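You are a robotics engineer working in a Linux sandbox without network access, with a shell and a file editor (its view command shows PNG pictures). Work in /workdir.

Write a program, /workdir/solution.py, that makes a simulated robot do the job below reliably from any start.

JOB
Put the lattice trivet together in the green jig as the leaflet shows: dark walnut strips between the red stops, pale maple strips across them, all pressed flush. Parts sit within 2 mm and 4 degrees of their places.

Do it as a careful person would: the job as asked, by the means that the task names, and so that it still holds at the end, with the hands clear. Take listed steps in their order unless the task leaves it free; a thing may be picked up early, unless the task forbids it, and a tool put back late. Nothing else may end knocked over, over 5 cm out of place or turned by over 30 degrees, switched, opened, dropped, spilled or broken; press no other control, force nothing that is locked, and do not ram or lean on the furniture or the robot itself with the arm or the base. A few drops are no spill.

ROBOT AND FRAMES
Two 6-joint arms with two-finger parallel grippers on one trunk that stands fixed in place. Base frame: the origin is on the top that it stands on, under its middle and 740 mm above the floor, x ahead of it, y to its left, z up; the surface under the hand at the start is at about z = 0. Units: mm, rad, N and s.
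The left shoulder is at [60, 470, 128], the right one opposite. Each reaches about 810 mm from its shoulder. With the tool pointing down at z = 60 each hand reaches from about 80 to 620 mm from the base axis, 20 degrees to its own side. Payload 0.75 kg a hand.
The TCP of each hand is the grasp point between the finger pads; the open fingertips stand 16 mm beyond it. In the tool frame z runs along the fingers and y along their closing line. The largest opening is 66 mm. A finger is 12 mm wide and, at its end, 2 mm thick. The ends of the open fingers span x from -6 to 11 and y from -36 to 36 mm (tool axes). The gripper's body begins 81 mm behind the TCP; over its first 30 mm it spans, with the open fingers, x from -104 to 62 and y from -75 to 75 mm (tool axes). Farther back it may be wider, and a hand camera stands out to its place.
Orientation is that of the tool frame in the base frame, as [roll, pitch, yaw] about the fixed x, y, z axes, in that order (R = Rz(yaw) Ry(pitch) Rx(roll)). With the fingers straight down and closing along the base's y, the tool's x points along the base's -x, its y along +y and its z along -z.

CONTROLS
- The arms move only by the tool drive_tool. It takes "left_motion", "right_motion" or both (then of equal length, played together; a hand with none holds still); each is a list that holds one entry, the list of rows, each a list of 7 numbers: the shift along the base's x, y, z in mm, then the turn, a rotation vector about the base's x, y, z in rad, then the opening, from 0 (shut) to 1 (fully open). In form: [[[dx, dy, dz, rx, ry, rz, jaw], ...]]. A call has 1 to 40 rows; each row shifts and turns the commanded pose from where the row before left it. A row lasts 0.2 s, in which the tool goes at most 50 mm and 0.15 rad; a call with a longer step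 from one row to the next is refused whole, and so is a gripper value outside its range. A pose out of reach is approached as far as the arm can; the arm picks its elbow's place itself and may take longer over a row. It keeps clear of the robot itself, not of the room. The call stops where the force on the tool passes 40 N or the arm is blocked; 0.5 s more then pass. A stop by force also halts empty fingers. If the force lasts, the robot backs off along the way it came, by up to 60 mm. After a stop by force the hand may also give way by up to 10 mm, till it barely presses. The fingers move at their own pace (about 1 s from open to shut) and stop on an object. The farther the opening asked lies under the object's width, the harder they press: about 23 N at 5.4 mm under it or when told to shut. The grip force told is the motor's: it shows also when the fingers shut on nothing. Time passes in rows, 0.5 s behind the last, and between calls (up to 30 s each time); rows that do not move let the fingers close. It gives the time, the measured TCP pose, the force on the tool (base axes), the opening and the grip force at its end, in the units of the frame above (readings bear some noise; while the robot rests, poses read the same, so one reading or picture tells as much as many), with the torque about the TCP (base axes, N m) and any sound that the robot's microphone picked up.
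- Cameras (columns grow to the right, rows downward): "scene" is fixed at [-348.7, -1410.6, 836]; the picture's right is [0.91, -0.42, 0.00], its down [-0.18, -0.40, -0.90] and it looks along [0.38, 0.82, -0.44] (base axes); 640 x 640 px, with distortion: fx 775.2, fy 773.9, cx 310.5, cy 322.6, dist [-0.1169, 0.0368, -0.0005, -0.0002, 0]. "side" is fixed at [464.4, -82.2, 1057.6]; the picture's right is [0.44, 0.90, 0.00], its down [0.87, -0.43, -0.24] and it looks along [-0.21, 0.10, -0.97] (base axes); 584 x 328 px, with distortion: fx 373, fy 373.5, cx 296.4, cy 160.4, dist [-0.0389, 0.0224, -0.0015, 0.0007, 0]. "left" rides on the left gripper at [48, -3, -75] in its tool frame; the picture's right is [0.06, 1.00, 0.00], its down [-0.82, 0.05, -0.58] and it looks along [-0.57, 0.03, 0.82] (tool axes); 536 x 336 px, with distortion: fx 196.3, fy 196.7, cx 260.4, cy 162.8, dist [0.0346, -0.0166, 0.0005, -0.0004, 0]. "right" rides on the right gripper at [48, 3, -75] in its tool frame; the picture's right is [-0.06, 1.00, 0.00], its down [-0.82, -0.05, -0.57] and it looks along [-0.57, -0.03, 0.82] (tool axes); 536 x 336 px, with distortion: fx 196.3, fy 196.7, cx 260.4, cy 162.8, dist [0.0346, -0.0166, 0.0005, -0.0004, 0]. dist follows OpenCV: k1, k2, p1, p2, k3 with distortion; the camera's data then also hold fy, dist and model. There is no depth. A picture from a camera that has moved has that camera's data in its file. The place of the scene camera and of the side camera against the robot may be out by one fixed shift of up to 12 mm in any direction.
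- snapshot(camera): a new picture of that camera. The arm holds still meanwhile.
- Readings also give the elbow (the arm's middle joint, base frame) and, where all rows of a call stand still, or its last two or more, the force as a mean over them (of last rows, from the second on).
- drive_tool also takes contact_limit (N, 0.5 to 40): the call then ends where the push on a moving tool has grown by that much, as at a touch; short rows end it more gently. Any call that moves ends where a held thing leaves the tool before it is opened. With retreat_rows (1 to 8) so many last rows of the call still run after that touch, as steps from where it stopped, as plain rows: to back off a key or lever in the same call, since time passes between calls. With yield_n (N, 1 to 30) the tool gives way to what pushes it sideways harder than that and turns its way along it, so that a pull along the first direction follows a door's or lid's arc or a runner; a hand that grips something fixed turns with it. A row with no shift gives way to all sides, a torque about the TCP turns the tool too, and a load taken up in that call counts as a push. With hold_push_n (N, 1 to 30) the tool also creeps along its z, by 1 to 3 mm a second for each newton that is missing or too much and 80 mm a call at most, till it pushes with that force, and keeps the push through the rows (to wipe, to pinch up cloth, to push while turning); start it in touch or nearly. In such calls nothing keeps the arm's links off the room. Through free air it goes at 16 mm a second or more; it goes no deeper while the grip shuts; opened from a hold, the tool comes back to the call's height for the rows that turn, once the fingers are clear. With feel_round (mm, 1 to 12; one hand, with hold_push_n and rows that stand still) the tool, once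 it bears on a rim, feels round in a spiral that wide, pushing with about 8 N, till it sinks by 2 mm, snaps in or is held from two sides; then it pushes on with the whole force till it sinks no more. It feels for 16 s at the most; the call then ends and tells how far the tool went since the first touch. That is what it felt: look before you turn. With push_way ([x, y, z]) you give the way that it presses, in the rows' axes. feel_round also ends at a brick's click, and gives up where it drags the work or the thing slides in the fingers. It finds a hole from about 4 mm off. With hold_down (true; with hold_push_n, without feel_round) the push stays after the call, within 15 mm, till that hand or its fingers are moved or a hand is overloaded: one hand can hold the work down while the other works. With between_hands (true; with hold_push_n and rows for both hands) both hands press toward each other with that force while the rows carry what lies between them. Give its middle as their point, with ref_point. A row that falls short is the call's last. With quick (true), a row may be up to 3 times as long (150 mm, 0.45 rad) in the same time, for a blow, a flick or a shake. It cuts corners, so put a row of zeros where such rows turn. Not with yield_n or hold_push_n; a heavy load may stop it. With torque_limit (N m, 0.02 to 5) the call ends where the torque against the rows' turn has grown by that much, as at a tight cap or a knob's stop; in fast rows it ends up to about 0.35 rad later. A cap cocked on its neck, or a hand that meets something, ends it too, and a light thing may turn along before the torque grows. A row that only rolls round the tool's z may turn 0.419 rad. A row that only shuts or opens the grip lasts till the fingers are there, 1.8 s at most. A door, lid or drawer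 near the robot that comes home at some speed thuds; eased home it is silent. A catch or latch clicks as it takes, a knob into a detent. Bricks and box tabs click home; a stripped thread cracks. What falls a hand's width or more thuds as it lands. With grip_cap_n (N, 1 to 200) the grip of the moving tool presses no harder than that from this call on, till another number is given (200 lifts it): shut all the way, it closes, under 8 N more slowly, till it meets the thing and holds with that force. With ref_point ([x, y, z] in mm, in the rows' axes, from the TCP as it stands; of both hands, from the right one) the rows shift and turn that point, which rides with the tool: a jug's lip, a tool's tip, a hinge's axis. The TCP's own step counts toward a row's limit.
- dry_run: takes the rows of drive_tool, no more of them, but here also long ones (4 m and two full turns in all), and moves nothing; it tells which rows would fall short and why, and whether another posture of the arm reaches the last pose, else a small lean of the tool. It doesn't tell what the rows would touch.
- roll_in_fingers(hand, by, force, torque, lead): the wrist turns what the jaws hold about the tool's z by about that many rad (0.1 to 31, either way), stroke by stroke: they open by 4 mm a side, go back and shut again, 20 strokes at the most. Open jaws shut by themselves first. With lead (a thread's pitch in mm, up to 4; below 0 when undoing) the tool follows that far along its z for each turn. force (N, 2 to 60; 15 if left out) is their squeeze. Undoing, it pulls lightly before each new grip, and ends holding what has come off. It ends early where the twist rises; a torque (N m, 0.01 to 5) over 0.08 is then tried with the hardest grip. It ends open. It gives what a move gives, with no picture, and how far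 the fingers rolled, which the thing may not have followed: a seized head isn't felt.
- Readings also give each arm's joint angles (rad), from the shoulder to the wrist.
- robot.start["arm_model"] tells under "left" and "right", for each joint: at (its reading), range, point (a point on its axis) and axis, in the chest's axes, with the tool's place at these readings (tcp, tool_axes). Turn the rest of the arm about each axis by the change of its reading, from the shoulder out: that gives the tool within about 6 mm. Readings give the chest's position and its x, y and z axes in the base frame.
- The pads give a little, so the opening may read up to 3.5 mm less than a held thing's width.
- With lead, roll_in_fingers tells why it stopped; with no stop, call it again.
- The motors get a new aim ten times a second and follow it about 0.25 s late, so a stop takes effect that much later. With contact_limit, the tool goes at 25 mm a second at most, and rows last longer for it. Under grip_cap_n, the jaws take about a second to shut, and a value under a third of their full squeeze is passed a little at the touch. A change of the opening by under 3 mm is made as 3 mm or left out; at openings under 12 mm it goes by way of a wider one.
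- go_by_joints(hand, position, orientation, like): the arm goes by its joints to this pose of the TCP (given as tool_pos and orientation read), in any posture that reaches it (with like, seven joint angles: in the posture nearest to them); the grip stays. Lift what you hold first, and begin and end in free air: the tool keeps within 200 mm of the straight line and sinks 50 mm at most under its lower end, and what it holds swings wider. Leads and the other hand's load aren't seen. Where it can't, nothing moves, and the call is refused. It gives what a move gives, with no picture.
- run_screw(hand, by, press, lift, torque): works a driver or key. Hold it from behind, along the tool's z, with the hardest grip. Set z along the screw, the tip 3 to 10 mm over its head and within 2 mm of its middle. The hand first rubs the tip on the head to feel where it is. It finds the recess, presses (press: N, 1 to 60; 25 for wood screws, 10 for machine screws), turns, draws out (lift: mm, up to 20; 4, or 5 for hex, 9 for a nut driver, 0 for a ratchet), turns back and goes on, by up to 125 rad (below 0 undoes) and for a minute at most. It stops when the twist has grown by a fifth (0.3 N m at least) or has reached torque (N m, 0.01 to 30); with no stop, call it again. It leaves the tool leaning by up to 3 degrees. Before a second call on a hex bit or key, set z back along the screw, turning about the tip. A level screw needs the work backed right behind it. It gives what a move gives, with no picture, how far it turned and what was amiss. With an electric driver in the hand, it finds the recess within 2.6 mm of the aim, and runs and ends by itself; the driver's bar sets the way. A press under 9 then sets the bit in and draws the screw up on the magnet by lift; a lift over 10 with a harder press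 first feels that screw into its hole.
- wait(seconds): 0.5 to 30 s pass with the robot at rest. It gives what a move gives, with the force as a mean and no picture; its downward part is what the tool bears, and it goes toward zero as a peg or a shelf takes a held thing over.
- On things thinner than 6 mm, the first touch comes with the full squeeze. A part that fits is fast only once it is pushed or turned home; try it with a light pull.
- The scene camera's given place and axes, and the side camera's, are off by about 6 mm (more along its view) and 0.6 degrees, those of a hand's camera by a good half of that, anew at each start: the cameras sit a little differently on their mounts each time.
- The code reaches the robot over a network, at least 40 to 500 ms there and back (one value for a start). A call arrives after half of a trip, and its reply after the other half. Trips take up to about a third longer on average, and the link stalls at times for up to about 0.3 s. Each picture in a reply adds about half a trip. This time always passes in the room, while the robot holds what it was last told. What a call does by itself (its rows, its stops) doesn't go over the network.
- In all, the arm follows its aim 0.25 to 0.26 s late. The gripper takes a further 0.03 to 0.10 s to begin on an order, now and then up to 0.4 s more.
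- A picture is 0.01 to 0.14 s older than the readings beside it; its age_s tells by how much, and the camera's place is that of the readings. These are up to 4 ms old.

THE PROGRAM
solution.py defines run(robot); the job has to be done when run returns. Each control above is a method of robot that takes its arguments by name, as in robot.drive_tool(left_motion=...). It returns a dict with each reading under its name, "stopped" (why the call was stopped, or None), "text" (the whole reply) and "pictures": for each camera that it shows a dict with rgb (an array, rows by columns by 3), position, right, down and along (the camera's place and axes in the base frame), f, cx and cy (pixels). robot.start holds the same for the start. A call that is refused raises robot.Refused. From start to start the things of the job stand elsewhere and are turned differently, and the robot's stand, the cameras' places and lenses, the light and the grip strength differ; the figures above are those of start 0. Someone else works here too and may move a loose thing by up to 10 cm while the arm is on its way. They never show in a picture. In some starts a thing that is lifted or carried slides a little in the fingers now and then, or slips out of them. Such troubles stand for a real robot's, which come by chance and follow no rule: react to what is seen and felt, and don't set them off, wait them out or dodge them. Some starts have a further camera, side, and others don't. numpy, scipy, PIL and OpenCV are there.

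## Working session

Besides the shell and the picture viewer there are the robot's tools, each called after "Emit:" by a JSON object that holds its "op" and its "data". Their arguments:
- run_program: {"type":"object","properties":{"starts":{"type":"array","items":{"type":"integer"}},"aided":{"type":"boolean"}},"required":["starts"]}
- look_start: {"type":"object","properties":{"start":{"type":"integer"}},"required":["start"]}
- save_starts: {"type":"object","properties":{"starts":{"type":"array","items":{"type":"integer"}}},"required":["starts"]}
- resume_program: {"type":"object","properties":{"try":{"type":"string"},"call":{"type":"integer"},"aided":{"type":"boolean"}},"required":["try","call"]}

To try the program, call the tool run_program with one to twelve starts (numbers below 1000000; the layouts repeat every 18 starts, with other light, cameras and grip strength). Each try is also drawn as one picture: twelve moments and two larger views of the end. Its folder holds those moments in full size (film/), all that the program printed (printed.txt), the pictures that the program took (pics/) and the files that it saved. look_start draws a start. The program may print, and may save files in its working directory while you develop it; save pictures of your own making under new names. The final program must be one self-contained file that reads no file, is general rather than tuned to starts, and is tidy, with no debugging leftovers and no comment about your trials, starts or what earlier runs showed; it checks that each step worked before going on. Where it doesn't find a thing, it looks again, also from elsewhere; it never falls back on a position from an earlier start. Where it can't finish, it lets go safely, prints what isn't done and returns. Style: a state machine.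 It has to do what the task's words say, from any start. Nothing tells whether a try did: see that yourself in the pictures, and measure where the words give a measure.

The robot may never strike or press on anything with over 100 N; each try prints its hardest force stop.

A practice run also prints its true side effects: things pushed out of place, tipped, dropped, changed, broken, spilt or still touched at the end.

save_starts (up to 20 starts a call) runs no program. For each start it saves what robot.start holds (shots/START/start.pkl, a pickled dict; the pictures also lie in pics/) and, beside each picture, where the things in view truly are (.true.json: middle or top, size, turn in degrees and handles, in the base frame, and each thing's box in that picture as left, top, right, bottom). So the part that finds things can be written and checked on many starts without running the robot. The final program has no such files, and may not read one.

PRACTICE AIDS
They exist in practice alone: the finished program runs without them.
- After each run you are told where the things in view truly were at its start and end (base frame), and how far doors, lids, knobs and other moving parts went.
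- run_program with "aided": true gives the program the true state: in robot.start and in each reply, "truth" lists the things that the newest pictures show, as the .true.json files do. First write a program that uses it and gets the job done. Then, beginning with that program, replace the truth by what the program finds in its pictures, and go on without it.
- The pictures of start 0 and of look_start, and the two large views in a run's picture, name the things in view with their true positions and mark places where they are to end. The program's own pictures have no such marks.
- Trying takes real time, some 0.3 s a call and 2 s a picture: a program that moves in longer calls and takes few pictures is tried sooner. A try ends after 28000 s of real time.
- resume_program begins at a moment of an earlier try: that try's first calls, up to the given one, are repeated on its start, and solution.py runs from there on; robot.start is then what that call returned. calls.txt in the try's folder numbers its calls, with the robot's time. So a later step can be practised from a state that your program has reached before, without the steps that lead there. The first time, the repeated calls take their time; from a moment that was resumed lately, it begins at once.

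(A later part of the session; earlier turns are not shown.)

```bash
cd /workdir; sed -n 1,350p dev/p5.py
```

```text
# ---------------------------------------------------------------- planning

CARRY_HEIGHT, LANE = 69.0, PLATE_HALF + 12
GRIP_OPENING, GRIP_DEPTH = 28.0, 3.0
# A fallen strip is set on its edge at this roll and pushed over: opening, way sideways and way up, stage by stage.
TIPPING = 53 * DEG
TIPPING_STROKE = ((0, 6, -4), (21, 15, -4), (27, 25, 2))
# How far behind a strip's middle the fingers may take it.  The first place keeps both ends in the
# camera's view and lies between two crossing strips; the others do for a move on the bench.
GRIP_PLACES = {LONG: (63, 21, 95, -21), SHORT: (21, 52, -21)}
LEAN_COSTS = {0.0: 0, 10 * DEG: 1, 20 * DEG: 2.5, -12 * DEG: 2}
GRIPPER_CORNERS = np.array(box_corners((-104, 70), (-75, 75), (-81,)))
# Places round the jig, as x, y and heading in degrees: where a strip may be put down,
# and, for either side, where the camera looks for strips, first and then further.
PARKING = [*itertools.product(range(-240, -40, 40), range(-300, 301, 60), [90]),
           *itertools.product((-120, -60, 0), (*range(-365, -160, 40), *range(165, 370, 40)), [0])]
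FIRST_VIEWS = [(-50, 240, 0), (-50, 300, -90), (-50, 420, 0)]
FURTHER_VIEWS = [(-110, 240, 0), (-110, 180, -45), (-50, 300, -45), (70, 480, -45), (-50, 60, -90),
                 (-50, 180, -90), (10, 360, 45), (-170, 0, -90), (0, 20, 0)]


@dataclass
class Move:
    """One arm takes a strip's bed from start to goal, by a way of poses at carrying height.

    hold is the tool's pose on that bed, roll the quarter turns by which the strip lies rolled on it.
    """
    cost: float
    arm: Arm
    strip: Strip
    start: np.ndarray
    hold: np.ndarray
    roll: int
    goal: np.ndarray = None
    slot: Slot = None
    way: list = None


def view_pose(point, yaw, height, lean, back=48.0):
    """A pose of the tool whose camera has a point on the bench in view between the fingers."""
    return fingers_at(level(*point[:2], height, yaw) @ frame((-back, 0, 0)), lean)


def views_of(strip, height, lean):
    """Poses of the tool that show a strip: from its two ends and from its two sides."""
    point, yaw = strip.pose[:3, 3], heading(strip.pose)
    return [view_pose(point, yaw + quarter * QUARTER, height + 30 * (quarter % 2), lean, -20 if quarter % 2 else 48)
            for quarter in range(4)]


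def meets_backdrop(jig, tool):
    """Whether the gripper's body comes near the leaflet, which leans back behind the jig, or the wall beyond."""
    x, y, z = apply(inverse(jig) @ tool, GRIPPER_CORNERS).T
    return bool((x > PLATE_HALF + np.where(abs(y) < 250, 12 + 0.35 * z, 135)).any())


def rim_gaps(jig, tool):
    """How far outside the plate's rim the two fingertips stand when they are opened for a grip."""
    tips = apply(inverse(jig) @ tool, [TIP + (0, side * GRIP_OPENING / 2, 0) for side in (-1, 1)])
    return abs(tips[:, :2]).max(1) - PLATE_HALF


def effort(arm, tool, jig):
    """How awkward a pose of the tool is for an arm; infinite where it won't do."""
    stretch, twist = arm.stretch(raised(tool, max(0, 85 - tool[2, 3]))), abs(arm.twist(tool)) / DEG
    out = np.linalg.norm(tool[:2, 3] - arm.shoulder[:2])
    if stretch > REACH or twist > 160 or out < 130 or meets_backdrop(jig, tool):
        return np.inf
    return max(0, stretch - 530) / 12 + max(0, twist - 90) / 25 + max(0, 220 - out) / 20


def grips(bench, strip, spare):
    """The ways to take hold of a strip, as moves without a goal; with spare, also at the other places."""
    found = []
    places = GRIP_PLACES[strip.length][:None if spare else 1]
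    for start, place, lean in itertools.product((strip.bed(), strip.bed() @ HALF_TURN), places, LEAN_COSTS):
        roll = strip.at(strip.facing(start[:3, 0])).roll
        hold = fingers_at(frame((-place, 0, -1 if roll else -GRIP_DEPTH)), lean)
        cost = LEAN_COSTS[lean] + 3 * (place != places[0]) + 3 * bench.clashes(start @ hold, GRIP_OPENING, strip)
        for arm in bench.arms:
            found.append(Move(cost + effort(arm, start @ hold, bench.jig), arm, strip, start, hold, roll))
    return [move for move in found if move.cost < np.inf]


def taken_to(bench, moves, place, slot=None):
    """The moves with a place as their goal, either way round.  A fallen strip is tipped toward upright."""
    found = []
    for move, goal in itertools.product(moves, (place, place @ HALF_TURN)):
        goal = rolled(raised(goal, 2.3 * bool(move.roll)), -np.sign(move.roll) * TIPPING)
        cost = move.cost + 1.5 * effort(move.arm, goal @ move.hold, bench.jig)
        if cost < np.inf:
            found.append(replace(move, cost=cost, goal=goal, slot=slot))
    return found


def moves_into(bench, strip, slots):
    """The moves that take a strip straight into one of the slots."""
    moves = [] if strip.roll else grips(bench, strip, False)
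    return [move for slot in slots if slot.kind == strip.kind
            for move in taken_to(bench, moves, slot.strip(bench.jig).pose, slot)]


def is_free_place(bench, parked, strip):
    """Whether a strip may be parked there: clear of the jig, the robot and the other strips."""
    line = parked.line()
    return (abs(apply(inverse(bench.jig), line)[:, :2]).max(1).min() > PLATE_HALF + 30 and line[:, 0].min() > 30
            and parked.distance(np.zeros(3)) > 100 and all(parked.distance(arm.shoulder) > 140 for arm in bench.arms)
            and all(other is strip or other.distance(line).min() > 35 for other in bench.loose)
            and all(parked.distance(place) > 30 for place in bench.barred))


def moves_aside(bench, strip, moves, slots):
    """The moves with a free place on the bench as their goal, rated also by the way on from there."""
    found = []
    for x, y, yaw in PARKING:
        parked = strip.at(bench.jig @ level(x, y, HEIGHT / 2 - PLATE_TOP, yaw * DEG))
        if is_free_place(bench, parked, strip):
            onward = min((move.cost for move in moves_into(bench, parked, slots)), default=50)
            extra = 7 + onward + np.linalg.norm(gap(parked.pose, strip.pose)[:2]) / 150
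            found += [replace(move, cost=move.cost + extra) for move in taken_to(bench, moves, parked.pose)]
    return found


def tipping_stages(goal, hold):
    """The tool's poses after it has set a strip on its edge: the stroke, then back and upright."""
    stroke = [frame(np.r_[way * goal[:2, 2] / np.sin(TIPPING), up]) @ goal @ hold for _, way, up in TIPPING_STROKE]
    return [*stroke, drawn_back(stroke[-1], 35), level(*goal[:2, 3], 70, heading(goal)) @ hold]


def has_room(bench, move):
    """Whether the leaning hand stays over the work area and clear of other things while it tips a strip over."""
    tools = [move.goal @ move.hold, raised(tipping_stages(move.goal, move.hold)[2], -2)] if move.roll else []
    return not any(bench.clashes(tool, GRIP_OPENING, move.strip) or meets_backdrop(bench.jig, tool)
                   or abs(apply(inverse(bench.jig) @ tool, RAIL_POINTS)[:, 1]).max() > 410 for tool in tools)


def aloft(bed):
    return level(*bed[:2, 3], CARRY_HEIGHT, heading(bed))


def routed(bench, move):
    """The move with each of its ways: straight, and by the lane on either side of the jig.

    A strip that slides in the fingers hangs down at its far end.  That does no harm while it passes along
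    the walnut strips, so it should turn and go across them in a lane, and there keep back from the leaflet.
    """
    jig, half = bench.jig, move.strip.length / 2
    ends = [inverse(jig) @ aloft(end) for end in (move.start, move.goal)]
    turns = abs(wrap(heading(move.start) - heading(move.goal))) > 20 * DEG
    for side in (0, -1, 1):
        halves = []
        for end in ends:
            out = side * max(0, LANE + half * max(turns, abs(end[1, 0])) - side * end[1, 3])
            back = max(0, end[0, 3] + half - PLATE_HALF + 8) * (turns or end is ends[0] and abs(end[0, 0]) > 0.5)
            shifts = dict.fromkeys([(0, 0, 0), (0, out, 0), (-back, out, 0)])
            halves.append([jig @ frame(shift) @ end for shift in shifts])
        way = halves[0] + halves[1][::-1]
        yield replace(move, way=way, cost=move.cost + way_cost(bench, move, way) + (bool(move.slot) and not side))


def way_cost(bench, move, way):
    """Rates a way by its length, by the arm's effort and by how far the strip sweeps across the lattice."""
    tools = [bed @ move.hold for bed in way]
    passed = [tool for leg in itertools.pairwise(tools) for tool in move.arm.line(*leg, 30, inverse(move.hold))]
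    beds = [way[0]] + [tool @ inverse(move.hold) for tool in passed]
    lines = np.array([move.strip.at(bed).line() for bed in beds])
    x, y, _ = np.moveaxis(apply(inverse(bench.jig), lines), -1, 0)
    if ((x > np.maximum(PLATE_HALF + 30, x[0].max() + 5)) & (abs(y) < 230)).any():
        return np.inf
    over = np.zeros(x.shape, bool)
    for slot in bench.filled:
        over |= slot.strip(bench.jig).distance(lines) < WIDTH
    sweep = (abs(np.diff(x, axis=0)) * (over[1:] | over[:-1])).max(1).sum()
    length = np.linalg.norm(np.diff(lines.mean(1), axis=0), axis=1).sum()
    return length / 200 + sweep / 12 + max(effort(move.arm, tool, bench.jig) for tool in passed) / 3


# ---------------------------------------------------------------- the job

MOST_SETBACKS = 10


def is_seated(strip, goal):
    """Whether a strip has gone so far into its slot that pressing will do the rest."""
    along, across, up = strip.miss(goal).T
    # A maple strip that is half way down is held and guided by its notches.
    leeway, proud = (1.6, (2.2, 5)) if strip.wood == WALNUT else (4, 5)
    return (up < proud).all() and abs(across).max() < 1.6 and abs(along).max() < leeway


def press_points(strip):
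    """The points on a strip's top where it is pressed: toward its near end and toward its far end."""
    place = GRIP_PLACES[strip.length][0]
    return apply(strip.pose, [(x, 0, HEIGHT / 2) for x in (-place, place)])


class State(Enum):
    CALIBRATE = auto()
    SURVEY = auto()
    PLAN = auto()
    GRIP = auto()
    SHOVE = auto()
    CARRY = auto()
    SET_ASIDE = auto()
    SEAT = auto()
    PRESS = auto()
    CHECK = auto()
    RECOVER = auto()
    GIVE_UP = auto()
    FINISH = auto()
    END = auto()


class Job:
    """The state machine.  Each state is a method that returns the next state."""

    def __init__(self, robot):
        self.robot = robot
        self.arms = [Arm(robot, "left"), Arm(robot, "right")]
        self.bench = Bench(self.arms)
        self.active = None      # the arm that is not at its rest
        self.move = None        # the move in hand
        self.held = None        # the strip in the fingers, in the tool frame
        self.lost = []          # strips to be looked for, where they were last
        self.slot = None        # the slot to be pressed, and the points at which
        self.presses = []
        self.unchecked = []     # filled slots that have to be looked at
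        self.pressed = []       # slots pressed since their strip was last laid in
        self.failed_grips = []
        self.setbacks = []      # for each one, how many slots were filled then

    def run(self):
        state = State.CALIBRATE
        while state is not State.END:
            DEBUG.state(self, state)  #DBG
            try:
                state = getattr(self, state.name.lower())()
            except (Stopped, self.robot.Refused, np.linalg.LinAlgError) as trouble:
                state = self.setback(f"{state.name}: {trouble}", State.RECOVER)

    def setback(self, text, state):
        """Reports a trouble and goes on with a state, unless the job no longer gets on."""
        print(text)
        self.setbacks.append(len(self.bench.filled))
        return state if self.setbacks.count(self.setbacks[-1]) <= MOST_SETBACKS else State.GIVE_UP

    def doubt_lattice(self):
        """Marks the top layer for a check.  Maple strips that lie right hold the walnut ones right."""
        filled = self.bench.filled
        self.unchecked = [slot for slot in filled if slot.wood == MAPLE] or list(filled)

    # -------- moving an empty hand

    def rest_pose(self, arm):
        return fingers_at(level(*(arm.shoulder[:2] + (220, -20 * arm.side)), 170, 0))

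    def use(self, arm):
        """Makes room for an arm: the other one goes to its rest."""
        other = self.active
        if other not in (None, arm) and not self.travel(other, self.rest_pose(other)):
            other.go(raised(other.pose, 80))
            other.jump(self.rest_pose(other))
        self.active = arm

    def travel(self, arm, goal):
        """Takes an empty hand to a pose above everything on the bench; tells whether there was a way."""
        self.use(arm)
        start = arm.pose
        stages = [arm.within_reach(raised(pose, 85 - pose[2, 3])) for pose in (start, goal) if pose[2, 3] < 80]
        if start[2, 3] < 60:
            stages.insert(0, raised(start, 65 - start[2, 3]))
        route = arm.route([*stages, goal], 42)
        if not arm.can_follow(route):
            return False
        arm.follow(arm.path(route))
        return True

    def visit(self, tools, opening, exact=False):
        """Takes a hand to one pose after another, the handiest first; yields the arm and the pose.

        Unless exact, a pose may be shifted into an arm's reach.
        """
        options = []
        for (index, tool), arm in itertools.product(enumerate(tools), self.arms):
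            pose = tool if exact else arm.within_reach(tool)
            cost = effort(arm, pose, self.bench.jig) + np.linalg.norm(gap(pose, tool)) / 15
            if cost < 12:
                options.append((cost, index, arm, pose))
        while options:
            options.sort(key=lambda option: option[0] + 4 * (option[2] is not self.active)
                         + 2 * np.linalg.norm(gap(option[3], option[2].pose)[3:]))
            _, index, arm, pose = options.pop(0)
            arm.opening = opening
            if self.travel(arm, pose):
                options = [option for option in options if option[1] != index]
                yield arm, pose

    def looks(self, tools):
        """Yields the picture and the camera's pose from one pose of the tool after another."""
        for arm, _ in self.visit(tools, FULL_OPENING):
            yield self.bench.look(arm)

    # -------- handling a strip

    def is_holding(self):
        """Whether the fingers stand as they do on the strip, be it held askew."""
        return (HEIGHT if self.move.roll % 2 else WIDTH) - 3.6 < self.move.arm.width < np.hypot(WIDTH, HEIGHT) + 1.5

    def choose(self, moves):
        """Takes up the cheapest move that the robot can make; tells whether there was one."""
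        def cost(move):
            return move.cost + (move.arm is not self.active)

        roomy = itertools.islice((move for move in sorted(moves, key=cost) if has_room(self.bench, move)), 40)
        moves = [each for move in roomy for each in routed(self.bench, move) if each.cost < np.inf]
        for move in sorted(moves, key=cost):
            self.use(move.arm)
            tools = [bed @ move.hold for bed in (move.way[0], move.start, *move.way, move.goal)]
            tools += tipping_stages(move.goal, move.hold) if move.roll else []
            if move.arm.can_follow(move.arm.route(tools, 60, inverse(move.hold))):
                self.move = move
                DEBUG.note("move", move.arm.hand, move.cost, str(move.slot), move.start[:3, 3], heading(move.start) / DEG, move.goal[:3, 3], heading(move.goal) / DEG, move.hold[:3, 3], "roll", move.roll, "way", [apply(inverse(self.bench.jig), w[:3, 3])[:2].round().tolist() for w in move.way])  #DBG
                return True
        return False

    def put_aside(self, reason):
        """Plans to put the held strip down on the bench, to be gripped anew."""
        arm = self.move.arm
        strip = self.held.at(arm.pose @ self.held.pose)
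        holding = Move(0, arm, strip, strip.bed(), inverse(self.held.pose), self.move.roll)
        self.doubt_lattice()
        if not self.choose(moves_aside(self.bench, strip, [holding], self.bench.open_slots())):
            self.move = replace(self.move, slot=None, way=[aloft(self.move.goal)])
        return self.setback(reason, State.CARRY)

    def watch(self, *doubts):
        """Looks at the held strip and the jig; returns the strip where it is now, or None.

        Each doubt is a shift and a turn by which it may have moved in the fingers.
        """
        arm, bench = self.move.arm, self.bench
        picture, camera = bench.look(arm, self.held)
        pose = arm.pose @ self.held.pose
        for shift, turn in doubts:
            expected = self.held.at(pose, spread(pose, shift, turn, apply(arm.pose, TIP)))
            strip = track(picture, camera, expected, bench.fixed() + bench.loose)
            DEBUG.show(picture, camera, [strip], "held", pose)  #DBG
            DEBUG.note("inhand", gap(inverse(arm.pose) @ strip.pose, self.held.pose) * [1, 1, 1, 57, 57, 57])  #DBG
```

```bash
cd /workdir; sed -n 350,700p dev/p5.py; cat dev/dbg.py
```

```text
            DEBUG.note("inhand", gap(inverse(arm.pose) @ strip.pose, self.held.pose) * [1, 1, 1, 57, 57, 57])  #DBG
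            if strip.support > 0.65:
                self.held = strip.at(inverse(arm.pose) @ strip.pose)
                return strip
        return None

    def is_ready_to_seat(self):
        """Looks how the strip lies in the fingers; tells whether it can go into its slot like that."""
        move, bench = self.move, self.bench
        if move.arm.width > WIDTH + 1.5 or not self.watch(((3, 0.6, 1.5), (0.7, 2.5, 0.6)), ((8, 1, 5), (2, 7, 1.5))):
            return False
        tool = raised(move.goal, 3) @ inverse(self.held.pose)
        turned = np.linalg.norm(gap(self.held.pose, inverse(move.hold))[3:])
        return (turned < 12 * DEG and move.arm.stretch(tool) < REACH
                and not bench.clashes(tool, GRIP_OPENING, None) and not meets_backdrop(bench.jig, tool))

    def bring(self, pose, speed=8.0, free=True):
        """Takes the held strip to a pose."""
        self.move.arm.go(pose @ inverse(self.held.pose), speed=speed, free=free)

    def felt_miss(self, goal):
        """Where the held strip's ends lie from those of a goal pose, by the arm's readings."""
        return self.held.at(self.move.arm.pose @ self.held.pose).miss(goal)

    def line_up(self, pose):
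        """Approaches a pose of the held strip again and again, till it is met closely."""
        for _ in range(6):
            self.move.arm.approach(pose @ inverse(self.held.pose))
            DEBUG.note("hover", self.felt_miss(pose).ravel())  #DBG
            if (abs(self.felt_miss(pose)) < (0.9, 0.7, 2)).all():
                break

    def land(self, aim, walnut):
        """Lowers the held strip and pushes it down; harder once a maple strip's notches have taken."""
        arm = self.move.arm
        for height in (0,) if walnut else (14, 5):
            self.bring(raised(aim, height), speed=6, free=False)
            DEBUG.note("level", height, self.felt_miss(aim).ravel(), "F", arm.force)  #DBG
            if self.felt_miss(aim)[0, 2] > height + 4:
                break
        arm.push(4, 8, 8)
        DEBUG.note("pushed", self.felt_miss(aim).ravel(), "F", arm.force)  #DBG
        if not walnut and self.felt_miss(aim)[0, 2] < 6:
            for force in (12, 18):
                arm.push(force / 2, force, force)
                DEBUG.note("pushed", self.felt_miss(aim).ravel(), "F", arm.force)  #DBG

    def let_go(self):
        arm = self.move.arm
        arm.push(0, 0)
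        arm.set_opening(GRIP_OPENING)
        self.held = None
        arm.go(raised(arm.pose, 30), speed=12)

    def press_at(self, point, force):
        """Presses down on a point of the lattice; returns the height at which the fingertips came to rest."""
        bench = self.bench
        poses = [fingers_at(level(*point, heading(bench.jig) + quarter * QUARTER), lean)
                 for quarter in range(4) for lean in LEAN_COSTS]
        poses = [raised(pose, 35) for pose in poses if not meets_backdrop(bench.jig, pose)]
        for arm, above in self.visit(poses, 0, exact=True):
            bench.look(arm)
            for _ in range(3):
                arm.approach(raised(above, -27))
                DEBUG.note("over", gap(arm.pose, raised(above, -27))[:3])  #DBG
                if np.linalg.norm(gap(arm.pose, above)[:2]) < 2:
                    break
            arm.go(raised(above, -36), speed=5, free=False)
            for share in (0.6, 1):
                arm.push(share * force / 2, share * force, share * force)
                DEBUG.note("pressed", gap(arm.pose, raised(above, -35))[:3], "F", arm.force)  #DBG
            height = apply(arm.pose, TIP)[2]
            arm.push(0, 0)
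            arm.go(raised(arm.pose, 25), speed=10)
            return height
        return 0

    def reopen(self, slot, strip):
        """Counts a slot as empty again, and its strip as loose or, if it is not given, as lost."""
        self.unchecked = [other for other in self.unchecked if other != slot]
        self.bench.filled.remove(slot)
        if strip:
            self.bench.loose.append(strip.at(strip.pose))
        else:
            self.lost.append(slot.strip(self.bench.jig))
        return self.setback(f"The {slot} is not in its place.", State.PLAN)

    # -------- states

    def calibrate(self):
        """Finds each camera's mount and the jig, and from views of the jig the joints' offsets."""
        bench = self.bench
        for arm in self.arms if not self.setbacks else ():
            bench.sight_jig(arm, Picture(self.robot.start["pictures"][arm.hand]))
            arm.jump(self.rest_pose(arm))
        for arm, y in itertools.product(self.arms, (0, 120, -120)):
            if bench.jig is None and self.travel(arm, arm.within_reach(view_pose((300, y), 0, 220, -15 * DEG))):
                bench.sight_jig(arm, arm.picture())
        if bench.jig is None:
            return self.setback("The jig is not to be seen.", State.CALIBRATE)
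        for arm in self.arms:
            middle, seen = bench.jig[:3, 3] + (-20, 20 * arm.side, 0), 0
            for yaw, height, lean in ((45, 150, -10), (90, 90, 0), (0, 70, 0), (50, 70, 10)):
                pose = view_pose(middle, -arm.side * yaw * DEG, height + 10 * len(self.setbacks), lean * DEG)
                seen += self.travel(arm, arm.within_reach(pose)) and bench.sight_jig(arm, arm.picture())
                DEBUG.note("calib", arm.hand, seen, arm.offsets / DEG, bench.jig[:3, 3], heading(bench.jig) / DEG)  #DBG
            if seen < 2:
                return self.setback(f"The {arm.hand} camera does not see the jig.", State.CALIBRATE)
        return State.SURVEY

    def survey(self):
        """Looks round till every strip is accounted for, beginning where one was lost."""
        bench, shift = self.bench, (0, 25, -25)[len(self.setbacks) % 3]     # after a setback, from other places
        rounds = [views_of(strip, 130 + shift, -10 * DEG) for strip in self.lost]
        for views in (FIRST_VIEWS, FURTHER_VIEWS):
            rounds.append([view_pose(apply(bench.jig, (x, y * side + shift, 0)), side * yaw * DEG, 230, -15 * DEG)
                           for x, y, yaw in views for side in (-1, 1)])
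        for picture, camera in itertools.chain.from_iterable(map(self.looks, rounds)):
            bench.spot(picture, camera, fallen=bool(self.setbacks))
            if not any(map(bench.lacks, KIT)):
                break
        self.lost = []
        return State.PLAN

    def plan(self):
        """Chooses what comes next: a search, a strip that has strayed onto the jig, a check, or the next strip."""
        if self.lost:
            return State.CHECK if self.unchecked else State.SURVEY
        bench, slots = self.bench, self.bench.open_slots()
        strips = [strip for strip in bench.loose if bench.is_on_jig(strip) or strip.pose[2, 3] > HEIGHT / 2 + 5]
        strips = [strip for strip in strips if strip.pose[2, 3] > max(other.pose[2, 3] for other in strips) - 7]
        for strip, slot in itertools.product(strips, slots):
            miss = abs(strip.miss(slot.strip(bench.jig).pose))
            lies_over = strip.kind == slot.kind and not strip.roll and (miss < (2.5, 2, 9)).all()
            if lies_over and self.pressed.count(slot) < 2:
                bench.loose.remove(strip)
                self.slot, self.presses = slot, press_points(strip)
                return State.PRESS
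        if not strips and self.unchecked:
            return State.CHECK
        if not strips and not slots:
            return State.FINISH
        strips = strips or [strip for strip in bench.loose if strip.kind == slots[0].kind]
        moves = [move for strip in strips for move in moves_into(bench, strip, slots)]
        if min((move.cost for move in moves), default=np.inf) > 7 or self.failed_grips:
            moves += [move for strip in strips for move in moves_aside(bench, strip, grips(bench, strip, True), slots)]
        for move, tool in itertools.product(moves, self.failed_grips):
            move.cost += 6 * (np.linalg.norm(gap(move.start @ move.hold, tool) * (1, 1, 1, 30, 30, 30)) < 15)
        if self.choose(moves):
            return State.GRIP
        bench.loose = []
        return self.setback("No strip for the next slot is in sight and in reach.", State.SURVEY)

    def grip(self):
        """Looks at the strip from above and from close by, and takes it if it still lies as it did."""
        move, bench = self.move, self.bench
        arm, strip = move.arm, move.strip.at(move.strip.facing(move.start[:3, 0]))
        self.failed_grips.append(move.start @ move.hold)
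        arm.opening = FULL_OPENING
        if not self.travel(arm, arm.within_reach(drawn_back(move.start @ move.hold, 80, 20))):
            return self.setback("There is no way to the strip.", State.PLAN)
        bench.loose.remove(move.strip)
        self.lost, fallen = [strip], strip.is_fallen()
        for look, doubt in enumerate((5, 2.5, 2, 2)):
            picture, camera = bench.look(arm)
            cov = spread(strip.bed(), (doubt, doubt, 4 if fallen else 2.5), (5, 3, 2) if fallen else (0.5, 0.8, 2))
            expected = strip.pose if fallen else level(*strip.pose[:2, 3], HEIGHT / 2, heading(strip.pose))
            fitted = refit(picture, camera, strip.at(expected, cov), bench.fixed() + bench.loose)
            DEBUG.show(picture, camera, [fitted], "grip")  #DBG
            # A fallen strip that keeps fitting badly lies askew, and is taken as it comes.
            askew = fallen and len(self.failed_grips) > 2 and fitted.support > 0.6
            if not (askew or fitted.is_borne_out() and (look or any(fitted.ends))):
                return self.setback("The strip no longer lies as it did.", State.SURVEY)
            strip = fitted if fallen else strip.at(fitted.bed())
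            tool = strip.bed() @ move.hold
            off = gap(tool, arm.pose)
            DEBUG.note("grip", fitted.pose[:3, 3], off * [1, 1, 1, 57, 57, 57])  #DBG
            if (abs(off[:3] @ tool[:3, :3]) < (4, 3.5, 35)).all():
                break
            arm.opening = GRIP_OPENING
            arm.go(drawn_back(tool, 24), speed=20)
        if apply(tool, TIP)[2] < PLATE_TOP - 1 and rim_gaps(bench.jig, tool).min() < 2 + 2 * len(self.failed_grips):
            self.move = replace(move, start=strip.bed())
            return State.SHOVE
        for _ in range(2):
            arm.go(tool, speed=8)
            if abs(gap(tool, arm.pose)[2]) < 2:
                break
        arm.set_opening(0)
        DEBUG.note("width", arm.width, gap(tool, arm.pose) * [1, 1, 1, 57, 57, 57])  #DBG
        if not self.is_holding():
            self.let_go()
            return self.setback("The fingers did not close on the strip as they should.", State.SURVEY)
        self.held = strip.at(inverse(raised(move.hold, arm.pose[2, 3] - tool[2, 3])))
        self.lost, self.failed_grips = [], []
        if bench.is_on_jig(strip):
            self.doubt_lattice()
        return State.CARRY

    def shove(self):
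        """Frees a strip that lies close beside the plate: a finger slides off the rim and pushes it away."""
        arm, tool = self.move.arm, self.move.start @ self.move.hold
        way = 1 if rim_gaps(self.bench.jig, tool).argmax() else -1
        tool = raised(tool, PLATE_TOP - 2.5 - apply(tool, TIP)[2])
        arm.go(tool, tool @ frame((0, 28 * way, 0)), speed=5, free=False)
        arm.go(raised(arm.pose, 30), speed=12)
        self.failed_grips = []
        return self.setback("A strip has been pushed clear of the plate.", State.SURVEY)

    def carry(self):
        """Lifts the strip and takes it, low, to above its goal; looks at it before the last leg to a slot."""
        move, held = self.move, self.held.pose
        arm = move.arm
        arm.go(aloft(arm.pose @ held) @ inverse(held), speed=15, about=held)
        if move.way[1:-1]:
            arm.go(*(bed @ inverse(held) for bed in move.way[1:-1]), speed=28, about=held)
        if self.is_holding():
            if move.slot and not self.is_ready_to_seat():
                return self.put_aside("The strip has shifted in the fingers.")
            arm.go(move.way[-1] @ inverse(self.held.pose), speed=28, about=self.held.pose)
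        if not self.is_holding():
            return self.setback("The strip has left the fingers.", State.RECOVER)
        return State.SEAT if move.slot else State.SET_ASIDE

    def set_aside(self):
        """Puts the strip down on the bench.  A fallen one is set on its edge and pushed over."""
        arm, goal, strip = self.move.arm, self.move.goal, self.held
        arm.go(raised(goal, 14) @ inverse(strip.pose), speed=20, about=strip.pose)
        self.bring(raised(goal, -1), speed=5, free=False)
        arm.push(2, 4)
        if not self.move.roll:
            self.let_go()
            self.bench.loose.append(strip.at(goal))
            return State.PLAN
        *stroke, back, upright = tipping_stages(arm.pose @ strip.pose, inverse(strip.pose))
        self.held, self.lost = None, [strip.at(goal)]
        for tool, (opening, _, _) in zip(stroke, TIPPING_STROKE):
            arm.opening = opening
            arm.follow(arm.path([tool] * 3), free=False)
            DEBUG.note("tip", gap(arm.pose, tool)[:3], "F", arm.force)  #DBG
        arm.go(back, upright, speed=15)
        return self.setback("A fallen strip has been tipped over.", State.SURVEY)

    def seat(self):
        """Lines the strip up over its slot by sight, lowers it, and looks whether it has gone in."""
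        move, bench = self.move, self.bench
        arm, goal, slot = move.arm, move.goal, move.slot
        walnut = slot.wood == WALNUT
        hover, aim = (10 if walnut else 24), goal
        if walnut:
            # The fingers can push it down the chamfer of the near stop, and of the blocks beside an outer row.
            aim = frame(-0.5 * goal[:3, 0] - 0.6 * int(slot.row / 2) * bench.jig[:3, 0]) @ goal
        for _ in range(6):
            # A little aside from the slot, no edge of the jig lies close behind the strip's end.
            self.bring(raised(goal, hover + 5) @ frame((6, 0, 0)), speed=15)
            if not self.is_ready_to_seat():
                return self.put_aside("The strip has shifted in the fingers.")
            self.line_up(raised(aim, hover))
            self.land(aim, walnut)
            seen = self.watch(((0.2, 0.1, 0.3), (0.1, 1.5, 0.1)))
            if seen is not None: DEBUG.note("down", slot.wood, seen.miss(goal).ravel(), "F", arm.force)  #DBG
            if seen and is_seated(seen, goal):
                self.let_go()
                # The fingers have pushed the near end down; a maple strip's far end always needs a press.
                proud = seen.miss(goal)[:, 2] > (2.2, 1.2 if walnut else -np.inf)
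                self.slot, self.presses, self.pressed = slot, press_points(seen.at(goal))[proud], []
                return State.PRESS
            arm.go(raised(arm.pose, hover - self.felt_miss(goal)[:, 2].min()), speed=10)
        return self.put_aside(f"The {slot} does not go in.")

    def press(self):
        """Presses the strip flush with the shut fingertips."""
        bench, slot = self.bench, self.slot
        bench.filled.append(slot)
        self.pressed.append(slot)
        self.unchecked = [slot, *self.unchecked]
        if slot.length == SHORT and not any(other.length == SHORT for other in bench.open_slots()):
            self.doubt_lattice()
        force = 8 if slot.wood == WALNUT else 14 + 6 * self.pressed.count(slot)
        heights = [self.press_at(point, force) for point in self.presses]
        if max(heights, default=0) > PLATE_TOP + HEIGHT + 4.5:
            return self.reopen(slot, None)
        return State.CHECK

    def check(self):
        """Looks at a filled slot till one view shows its strip in place; else the strip counts as loose."""
        bench, slot = self.bench, self.unchecked[0]
        astray = []
        for picture, camera in self.looks(views_of(slot.strip(bench.jig), 75, 0)):
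            for each in set(self.unchecked):
                strip = bench.measure(picture, camera, each)
                DEBUG.note("check", str(each), strip and strip.miss(each.strip(bench.jig).pose).ravel())  #DBG
                if strip and (abs(strip.miss(each.strip(bench.jig).pose)) < (1.5, 1.4, 2.4)).all():
                    self.unchecked = [other for other in self.unchecked if other != each]
                elif strip and each == slot:
                    astray.append(strip)
            if slot not in self.unchecked:
                return State.PLAN
        return self.reopen(slot, max(astray, key=lambda strip: strip.shown * strip.support ** 4, default=None))

    def recover(self):
        """After a stop or a loss: lifts the hand, then puts its strip aside or goes to look for it."""
        arm = self.active
        if not self.bench.sightings or arm is None:
            return State.CALIBRATE
        DEBUG.note("RECOVER", arm.hand, arm.width, arm.pose[:3, 3], arm.force)  #DBG
        if self.held and not self.is_holding():
            self.held, self.lost = None, [self.held.at(arm.pose @ self.held.pose)]
        if not self.held:
            arm.set_opening(GRIP_OPENING)
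        lifted = raised(arm.pose, max(10, 85 - arm.pose[2, 3]))
        upright = level(*lifted[:3, 3], heading(lifted @ HALF_TURN)) @ frame(axes=fingers_at(np.eye(4))[:3, :3])
        arm.go(lifted if arm.can_follow(arm.route([lifted])) else upright, speed=12, free=False)
        arm.jump(arm.pose)
        if self.held:
            self.bench.barred.append(self.move.goal[:3, 3])
            return self.put_aside("The strip is put aside.")
        self.doubt_lattice()
        return State.PLAN

    def give_up(self):
        """Puts down what is held and tells what is left undone."""
        with suppress(Stopped, self.robot.Refused):
            if self.held and self.is_holding():
                self.put_aside("Giving up.")
                self.carry()
                self.set_aside()
        for slot in itertools.chain(*STEPS):
            if slot not in self.bench.filled or slot in self.unchecked:
                print(f"Not done: the {slot}.")
        return self.withdraw()

    def finish(self):
        print("All ten strips lie flush in their places.")
        return self.withdraw()

    def withdraw(self):
        with suppress(Stopped, self.robot.Refused):
            if self.active:
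                self.active.set_opening(GRIP_OPENING)
                self.use(self.arms[self.active is self.arms[0]])
        return State.END


def run(robot):
    Job(robot).run()


_print, _log = print, open("log.txt", "w")
def print(*a, loud=True):
    _print(*a, file=_log, flush=True)
    if loud and not str(a[0]).startswith((" ", "==")): _print(*a)


class DEBUG:
    n = 0
    dump = True
    robot = None
    reply = None
    np.set_printoptions(precision=1, suppress=True, linewidth=220)

    def state(job, state):
        if DEBUG.robot is None:
            DEBUG.robot = job.robot
            for name in ("drive_tool", "snapshot"):
                def wrapped(_f=getattr(job.robot, name), _n=name, **k):
                    r = _f(**k); DEBUG.calls += 1
                    if _n == "snapshot": DEBUG.reply = r; DEBUG.n += 1
                    else:
                        DEBUG.time, DEBUG.text = r["time"], r["text"]
                        for line in r["text"].split("\n"):
                            if "sound" in line or "heard" in line: print("      SOUND", line)
                    return r
                setattr(job.robot, name, wrapped)
        print(f"== {state.name} t={DEBUG.time} pic={DEBUG.n}")
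    time = 0
    calls = 0

    def note(*a):
        print("  ", *[round(float(x), 1) if isinstance(x, (float, np.floating)) else x for x in a])

    def look(bench, arm, picture, camera, bodies, blockers):
        import pickle, copy
        DEBUG.bodies, DEBUG.blockers, DEBUG.arm = bodies, blockers, arm
        print("      look", DEBUG.n, arm.hand, [(b.shown, round(b.support, 2)) for b in bodies if b.shown > 15], "err", arm.error * [1, 1, 1, 57, 57, 57])

    def show(picture, camera, strips, tag, prior=None):
        import pickle, os
        truth = (DEBUG.reply or {}).get("truth") or []
        for s in strips:
            t = min((t for t in truth if WOOD_NAMES[s.wood] in t["name"]), key=lambda t: np.linalg.norm(t["centre"] - s.pose[:3, 3]), default=None)
            print("      ", tag, WOOD_NAMES[s.wood], s.length, s.pose[:3, 3], round(heading(s.pose) / DEG, 1), "sup", round(s.support, 2), s.shown, "roll", s.roll, "like", round(s.likeness, 2), [int(e) for e in s.ends],
                  "" if t is None else f"truth {t['size'][0]} {t['centre']} {t['yaw']} tilt {t.get('tilt')} {t.get('foot_top_z')}")
        pack = lambda b: (getattr(b, "wood", None), getattr(b, "length", None), b.pose)
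        pickle.dump(dict(data=DEBUG.reply["pictures"], free=np.packbits(picture.free), camera=camera, strips=[pack(s) for s in strips], bodies=[pack(b) for b in DEBUG.bodies],
                         blockers=[pack(b) for b in DEBUG.blockers], prior=prior, truth=truth, tool=DEBUG.arm.pose), open(f"d{DEBUG.n:03d}{tag}.pkl", "wb")) if DEBUG.dump else None
        im = cv2.resize(picture.rgb[:, :, ::-1].astype(np.uint8), None, fx=2, fy=2, interpolation=cv2.INTER_CUBIC)
        allb = [*[b for b in DEBUG.bodies if not (tag.startswith('slot') and b.shape is strips[0].shape and np.linalg.norm(b.pose[:3, 3] - strips[0].pose[:3, 3]) < 15)], *strips]
        for b in allb:
            i, px, n, kk, w = visible_edges(picture, camera, b, allb)
            if not len(i): continue
            t, f = picture.find_edges(px, n, kk, 2.5); ok = f & (np.linalg.norm(t - px, axis=1) < 1.3)
            for p, o in zip(px, ok): cv2.circle(im, tuple(np.rint((p + .5) * 2 - .5).astype(int)), 1, ((255, 80, 0) if b not in strips else (0, 255, 0)) if o else (0, 0, 255), -1)
        im = np.ascontiguousarray(im[::-1, ::-1]); cv2.putText(im, f"{DEBUG.n} {tag}", (10, 30), 0, 1, (0, 255, 255), 2)
        cv2.imwrite(f"v{DEBUG.n:03d}{tag}.jpg", im, [1, 80])


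DROPS = 0.4
if DROPS:
    _carry, _rng = Job.carry, None
    def carry(self):
        global _rng
        move, arm = self.move, self.move.arm
        _rng = _rng or np.random.default_rng(int(abs(arm.home_pose[0, 3]) * 1000))
        if move.strip.roll or self.setbacks.count(len(self.bench.filled)) > 2 or _rng.random() > DROPS:
            return _carry(self)
        stages = [aloft(arm.pose @ self.held.pose), *move.way[1:]] + [raised(move.goal, 10 if move.strip.wood == WALNUT else 24)] * bool(move.slot)
        route = arm.route([p @ inverse(self.held.pose) for p in stages], 28, self.held.pose)
        k = int(_rng.integers(3, len(route) + 4)); roll = _rng.choice([0, 0, 0, -40, 40]) * (k < len(route) - 6)
        arm.follow(arm.path(route[:k]))
        if roll: arm.go(rolled(raised(arm.pose @ self.held.pose, 10), roll * DEG) @ inverse(self.held.pose), about=self.held.pose)
        print(f"   TESTDROP {k}/{len(route)} roll {roll}")
        arm.opening = 40
        if roll or k >= len(route): arm.send([arm.command])
        else: arm.follow(arm.path(route[k:k + 3]), free=False)
        arm.go(raised(arm.pose, 25)); arm.set_opening(0)
        raise Stopped("test drop")
    Job.carry = carry


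BESIDE = 0.0
if BESIDE:
    _carry2, _rng2 = Job.carry, np.random.default_rng(5)
    def carry(self):
        move, arm = self.move, self.move.arm
        if not move.slot or self.setbacks.count(len(self.bench.filled)) > 0 or _rng2.random() > BESIDE:
            return _carry2(self)
        d, z = [(126, 10), (133, 5), (128, 10)][int(_rng2.integers(3))]
        rel = inverse(self.bench.jig) @ move.goal
        rel[:3, 3] = (-d, 0, z) if move.strip.wood == WALNUT else (0, -d, z)
        place = self.bench.jig @ rel
        tools = [p @ inverse(self.held.pose) for p in [aloft(arm.pose @ self.held.pose), *move.way[1:], aloft(place), place]]
        if not arm.can_follow(arm.route(tools, 28, self.held.pose)): return _carry2(self)
        arm.go(*tools[:-1], speed=28, about=self.held.pose); self.bench.look(arm, self.held); arm.go(tools[-1], speed=8, free=False)
        print(f"   TESTDROP beside {d}")
        arm.set_opening(50); arm.go(raised(arm.pose, 35)); arm.set_opening(0)
        raise Stopped("test drop")
    Job.carry = carry
```

```bash
cd /workdir; sed -n 300,352p dev/p2.py
```

```text
    use = ~crosses_boxes(eye, points, body, -0.8, False)
    kinds = np.where(body.tracked, ANY, shape.kind[index])
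    if shape.kind[0] == WALNUT or body.tracked:
        # An edge with more of the same strip behind it shows only at the teeth of a walnut strip.
        backed, rays = crosses_boxes(eye, points, body, -0.8, True), points - eye
        kinds[backed & (np.hypot(*rays[:, :2].T) > -rays[:, 2])] = TOOTH
        use &= ~backed | (body.tracked and shape.kind[0] == WALNUT) & (abs(shape.tangent[index, 1]) > 0.9)
    for other in others:
        alike = shape.kind[0] == other.shape.kind[0] and (body.tracked or shape.kind[0] == WALNUT)
        if other is not body:
            use &= ~crosses_boxes(eye, points, other, 1.0, shape is JIG or alike)
        if body.tracked and other.shape is JIG:
            use &= ~crosses_boxes(eye, points, other, 2.5, True, STOPS)
    index, points = index[use], points[use]
    axes = body.pose[:3, :3].T
    pixels, normals, scale = picture.normals(camera, points, shape.tangent[index] @ axes, outward[index] @ axes)
    return index, pixels, normals, kinds[use], np.minimum(1, scale * SPACING / 4)


def fit(picture, camera, camera_cov, bodies, reaches, blockers=()):
    """Moves the camera and the loose bodies till the bodies' edges lie on the picture's.

    The edges are searched within each of the reaches (pixels) in turn.  Each body gets its
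    pose, covariance and the share of its edges that the picture bears out.  Returns the
    camera's pose.
    """
    eye = Body(None, camera, camera_cov)
    loose = [b for b in [eye, *bodies] if b.cov is not None]
    column = {id(b): 6 * i for i, b in enumerate(loose)}
    expected = [b.pose for b in loose]
    size = 6 * len(loose) + len(EDGE_STEP)
    prior = np.eye(size) / 0.3 ** 2
    for i, b in enumerate(loose):
        prior[6 * i:6 * i + 6, 6 * i:6 * i + 6] = np.linalg.inv(b.cov)
    # Blur and glare make each kind of thing look a little larger or smaller than it is.
    swell = np.zeros(len(EDGE_STEP))
    information = prior
    for reach in reaches:
        edges = []
        for body in bodies:
            index, pixels, normals, kinds, weight = visible_edges(picture, eye.pose, body, [*bodies, *blockers])
            body.shown, body.support, body.ends = len(index), 0.0, (False, False)
            if len(index):
                target, found = picture.find_edges(pixels, normals, kinds, reach)
                edges.append((body, index, target, normals, kinds, weight, found))
        for _ in range(3):
            information = prior.copy()
            pull = prior @ np.concatenate([gap(e, b.pose) for e, b in zip(expected, loose)] + [-swell])
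            for body, index, target, normals, kinds, weight, found in edges:
                points = apply(body.pose, body.shape.point[index])
                miss = ((target - picture.project(eye.pose, points)) * normals).sum(1) - swell[kinds]
                slopes = picture.slopes(eye.pose, points, normals)
                rows = np.zeros((len(index), size))
```

```bash
cd /workdir; ls runs | tail -20; cat dev/lf.sh; grep -n "RECOVER" runs/028_start209/log.txt | tail -30 | cut -c1-160; cat runs/030_start209/printed.txt | cut -c1-300 | head -40
```

```text
027_start103
027_start104
027_start105
027_start106
027_start107
027_start108
027_start109
027_start110
027_start111
027_start117
028_start201
028_start202
028_start203
028_start205
028_start207
028_start209
028_start212
028_start214
029_start209
030_start209
#!/bin/bash
# lf.sh RUN pattern nth before after : condensed log
grep -v "^      look\|hover\|pushed\|  level\|pressed\|  over\|inhand\|   tip\|^   grip\|calib\|^ *slot\|  width" /workdir/runs/$1/log.txt > /tmp/lf.txt
n=$(grep -n -- "$2" /tmp/lf.txt | sed -n ${3:-1}p | cut -d: -f1); a=$((n-${4:-10})); [ $a -lt 1 ] && a=1
sed -n "$a,$((n+${5:-10}))p" /tmp/lf.txt | sed -E 's/ +/ /g; s/\[ /[/g; s/\.0([] ,])/\1/g; s/walnut/W/; s/maple/M/; s/ way .*//; s/strip in row //' | cut -c1-${W:-150}
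83:   RECOVER left 0.0 [319.7  -8.1  57.7] [ 0.5 -0.2 -3. ]
240:== RECOVER t=479.8 pic=58
241:   RECOVER left 0.0 [237.2 163.3 110.8] [ 0.2 -2.5 -1.9]
271:== RECOVER t=532.0 pic=62
272:   RECOVER left 27.3 [126.3 140.2  21.3] [ 1.2  2.8 -2.7]
273:RECOVER: the arm fell short of its aim
274:== RECOVER t=534.0 pic=62
275:   RECOVER left 27.3 [126.1 139.8  21.5] [ 1.5  2.4 -2.9]
276:RECOVER: the arm fell short of its aim
277:== RECOVER t=535.1 pic=62
278:   RECOVER left 27.3 [126.  139.5  21.8] [ 1.3  1.5 -3.1]
279:RECOVER: the arm fell short of its aim
280:== RECOVER t=536.2 pic=62
281:   RECOVER left 27.3 [125.8 139.4  21.8] [ 1.4  1.3 -3.1]
282:RECOVER: the arm fell short of its aim
283:== RECOVER t=537.4 pic=62
284:   RECOVER left 27.3 [125.8 139.4  22. ] [ 1.   1.3 -1.6]
285:RECOVER: the arm fell short of its aim
286:== RECOVER t=538.4 pic=62
287:   RECOVER left 27.3 [125.7 139.4  22. ] [ 1.9  1.5 -2.9]
288:RECOVER: the arm fell short of its aim
289:== RECOVER t=539.5 pic=62
290:   RECOVER left 27.3 [125.7 139.4  22.1] [ 1.3  1.8 -1.7]
291:RECOVER: the arm fell short of its aim
292:== RECOVER t=540.5 pic=62
293:   RECOVER left 27.3 [125.6 139.4  22.2] [ 1.2  1.  -2.7]
294:RECOVER: the arm fell short of its aim
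295:== RECOVER t=541.6 pic=62
296:   RECOVER left 27.3 [125.6 139.3  22.2] [ 1.2  1.2 -2.6]
297:RECOVER: the arm fell short of its aim
dry None | left hand would fall short: row 1, 2, 3, 4, 5, 6, 7, 8, 9, 10 (row 1: the arm would meet the robot's body; short by 4.0 mm and 0.0 rad; no clear posture reaches the last pose from here; it does with the tool turned by [0.0, 0.262, 0.0] rad about the base axes)
toward None | time: 534.0 left_tool_pos: [130.9, 145.3, 22.9] left_orientation: [2.182, -0.03, 1.608] left hand out of reach, approached as far as the arm can: row 1 (row 1: the arm would meet the robot's body; short by 4.0 mm and 0.0 rad) left joints allow a turn about the tool's z of: [0.0, -2.094
['chest axes', 'chest position', 'left hand out of reach, approached as far as the arm can', "left joints allow a turn about the tool's z of", 'left_elbow', 'left_finger_force', 'left_ft_force', 'left_ft_torque', 'left_joint angles', 'left_orientation', 'left_tool_pos', 'left_width', 'pictures', 'ri
dry up None | every row is in reach
up None | time: 536.0 left_tool_pos: [130.3, 145.7, 80.8] left_orientation: [2.18, -0.037, 1.606] left joints allow a turn about the tool's z of: [3.665, -2.269]
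```

```bash
cd /workdir; cat solution.py | tail -40; cat runs/028_start207/printed.txt | cut -c1-140 | tail -22; echo; cat runs/028_start214/printed.txt | cut -c1-140 | tail -22
```

```text
def run(robot):
    def show(tag, r):
        t = r["text"]
        print(tag, r["stopped"], "|", " ".join(l for l in t.split("\n") if not l.startswith(("right_", "chest", "left_ft", "left_finger", "left_width", "left_elbow", "left_joint", "left_mean")))[:420])
    toward = [[0, -4, 0, 0, 0, 0, 0.42]] * 10
    show("dry", robot.dry_run(left_motion=[toward]))
    r = robot.drive_tool(left_motion=[toward]); show("toward", r); print(sorted(r))
    up = [[0, 0, 10, 0, 0, 0, 0.42]] * 6
    show("dry up", robot.dry_run(left_motion=[up]))
    show("up", robot.drive_tool(left_motion=[up]))
CARRY: test drop
CARRY: test drop
CARRY: test drop
A fallen strip has been tipped over.
The fingers did not close on the strip as they should.
CARRY: test drop
CARRY: test drop
A fallen strip has been tipped over.
CARRY: test drop
The strip no longer lies as it did.
The strip no longer lies as it did.
The fingers did not close on the strip as they should.
The fingers did not close on the strip as they should.
The fingers did not close on the strip as they should.
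GRIP: stopped in row 2 (left hand): the held thing left the tool; the commanded pose is now the measured one
The fingers did not close on the strip as they should.
A fallen strip has been tipped over.
Not done: the long maple strip in row +0.
Not done: the long maple strip in row -1.
Not done: the long maple strip in row +1.
Not done: the short maple strip in row -2.
Not done: the short maple strip in row +2.

CARRY: test drop
A fallen strip has been tipped over.
The strip has shifted in the fingers.
CARRY: test drop
No strip for the next slot is in sight and in reach.
CARRY: test drop
The strip no longer lies as it did.
The long maple strip in row +0 is not in its place.
The strip no longer lies as it did.
GRIP: stopped in row 1 (right hand): the held thing left the tool; the commanded pose is now the measured one
The long maple strip in row +0 is not in its place.
The fingers did not close on the strip as they should.
GRIP: something is in the way
The fingers did not close on the strip as they should.
The fingers did not close on the strip as they should.
The strip has shifted in the fingers.
Giving up.
Not done: the long maple strip in row +0.
Not done: the long maple strip in row -1.
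Not done: the long maple strip in row +1.
Not done: the short maple strip in row -2.
Not done: the short maple strip in row +2.
```

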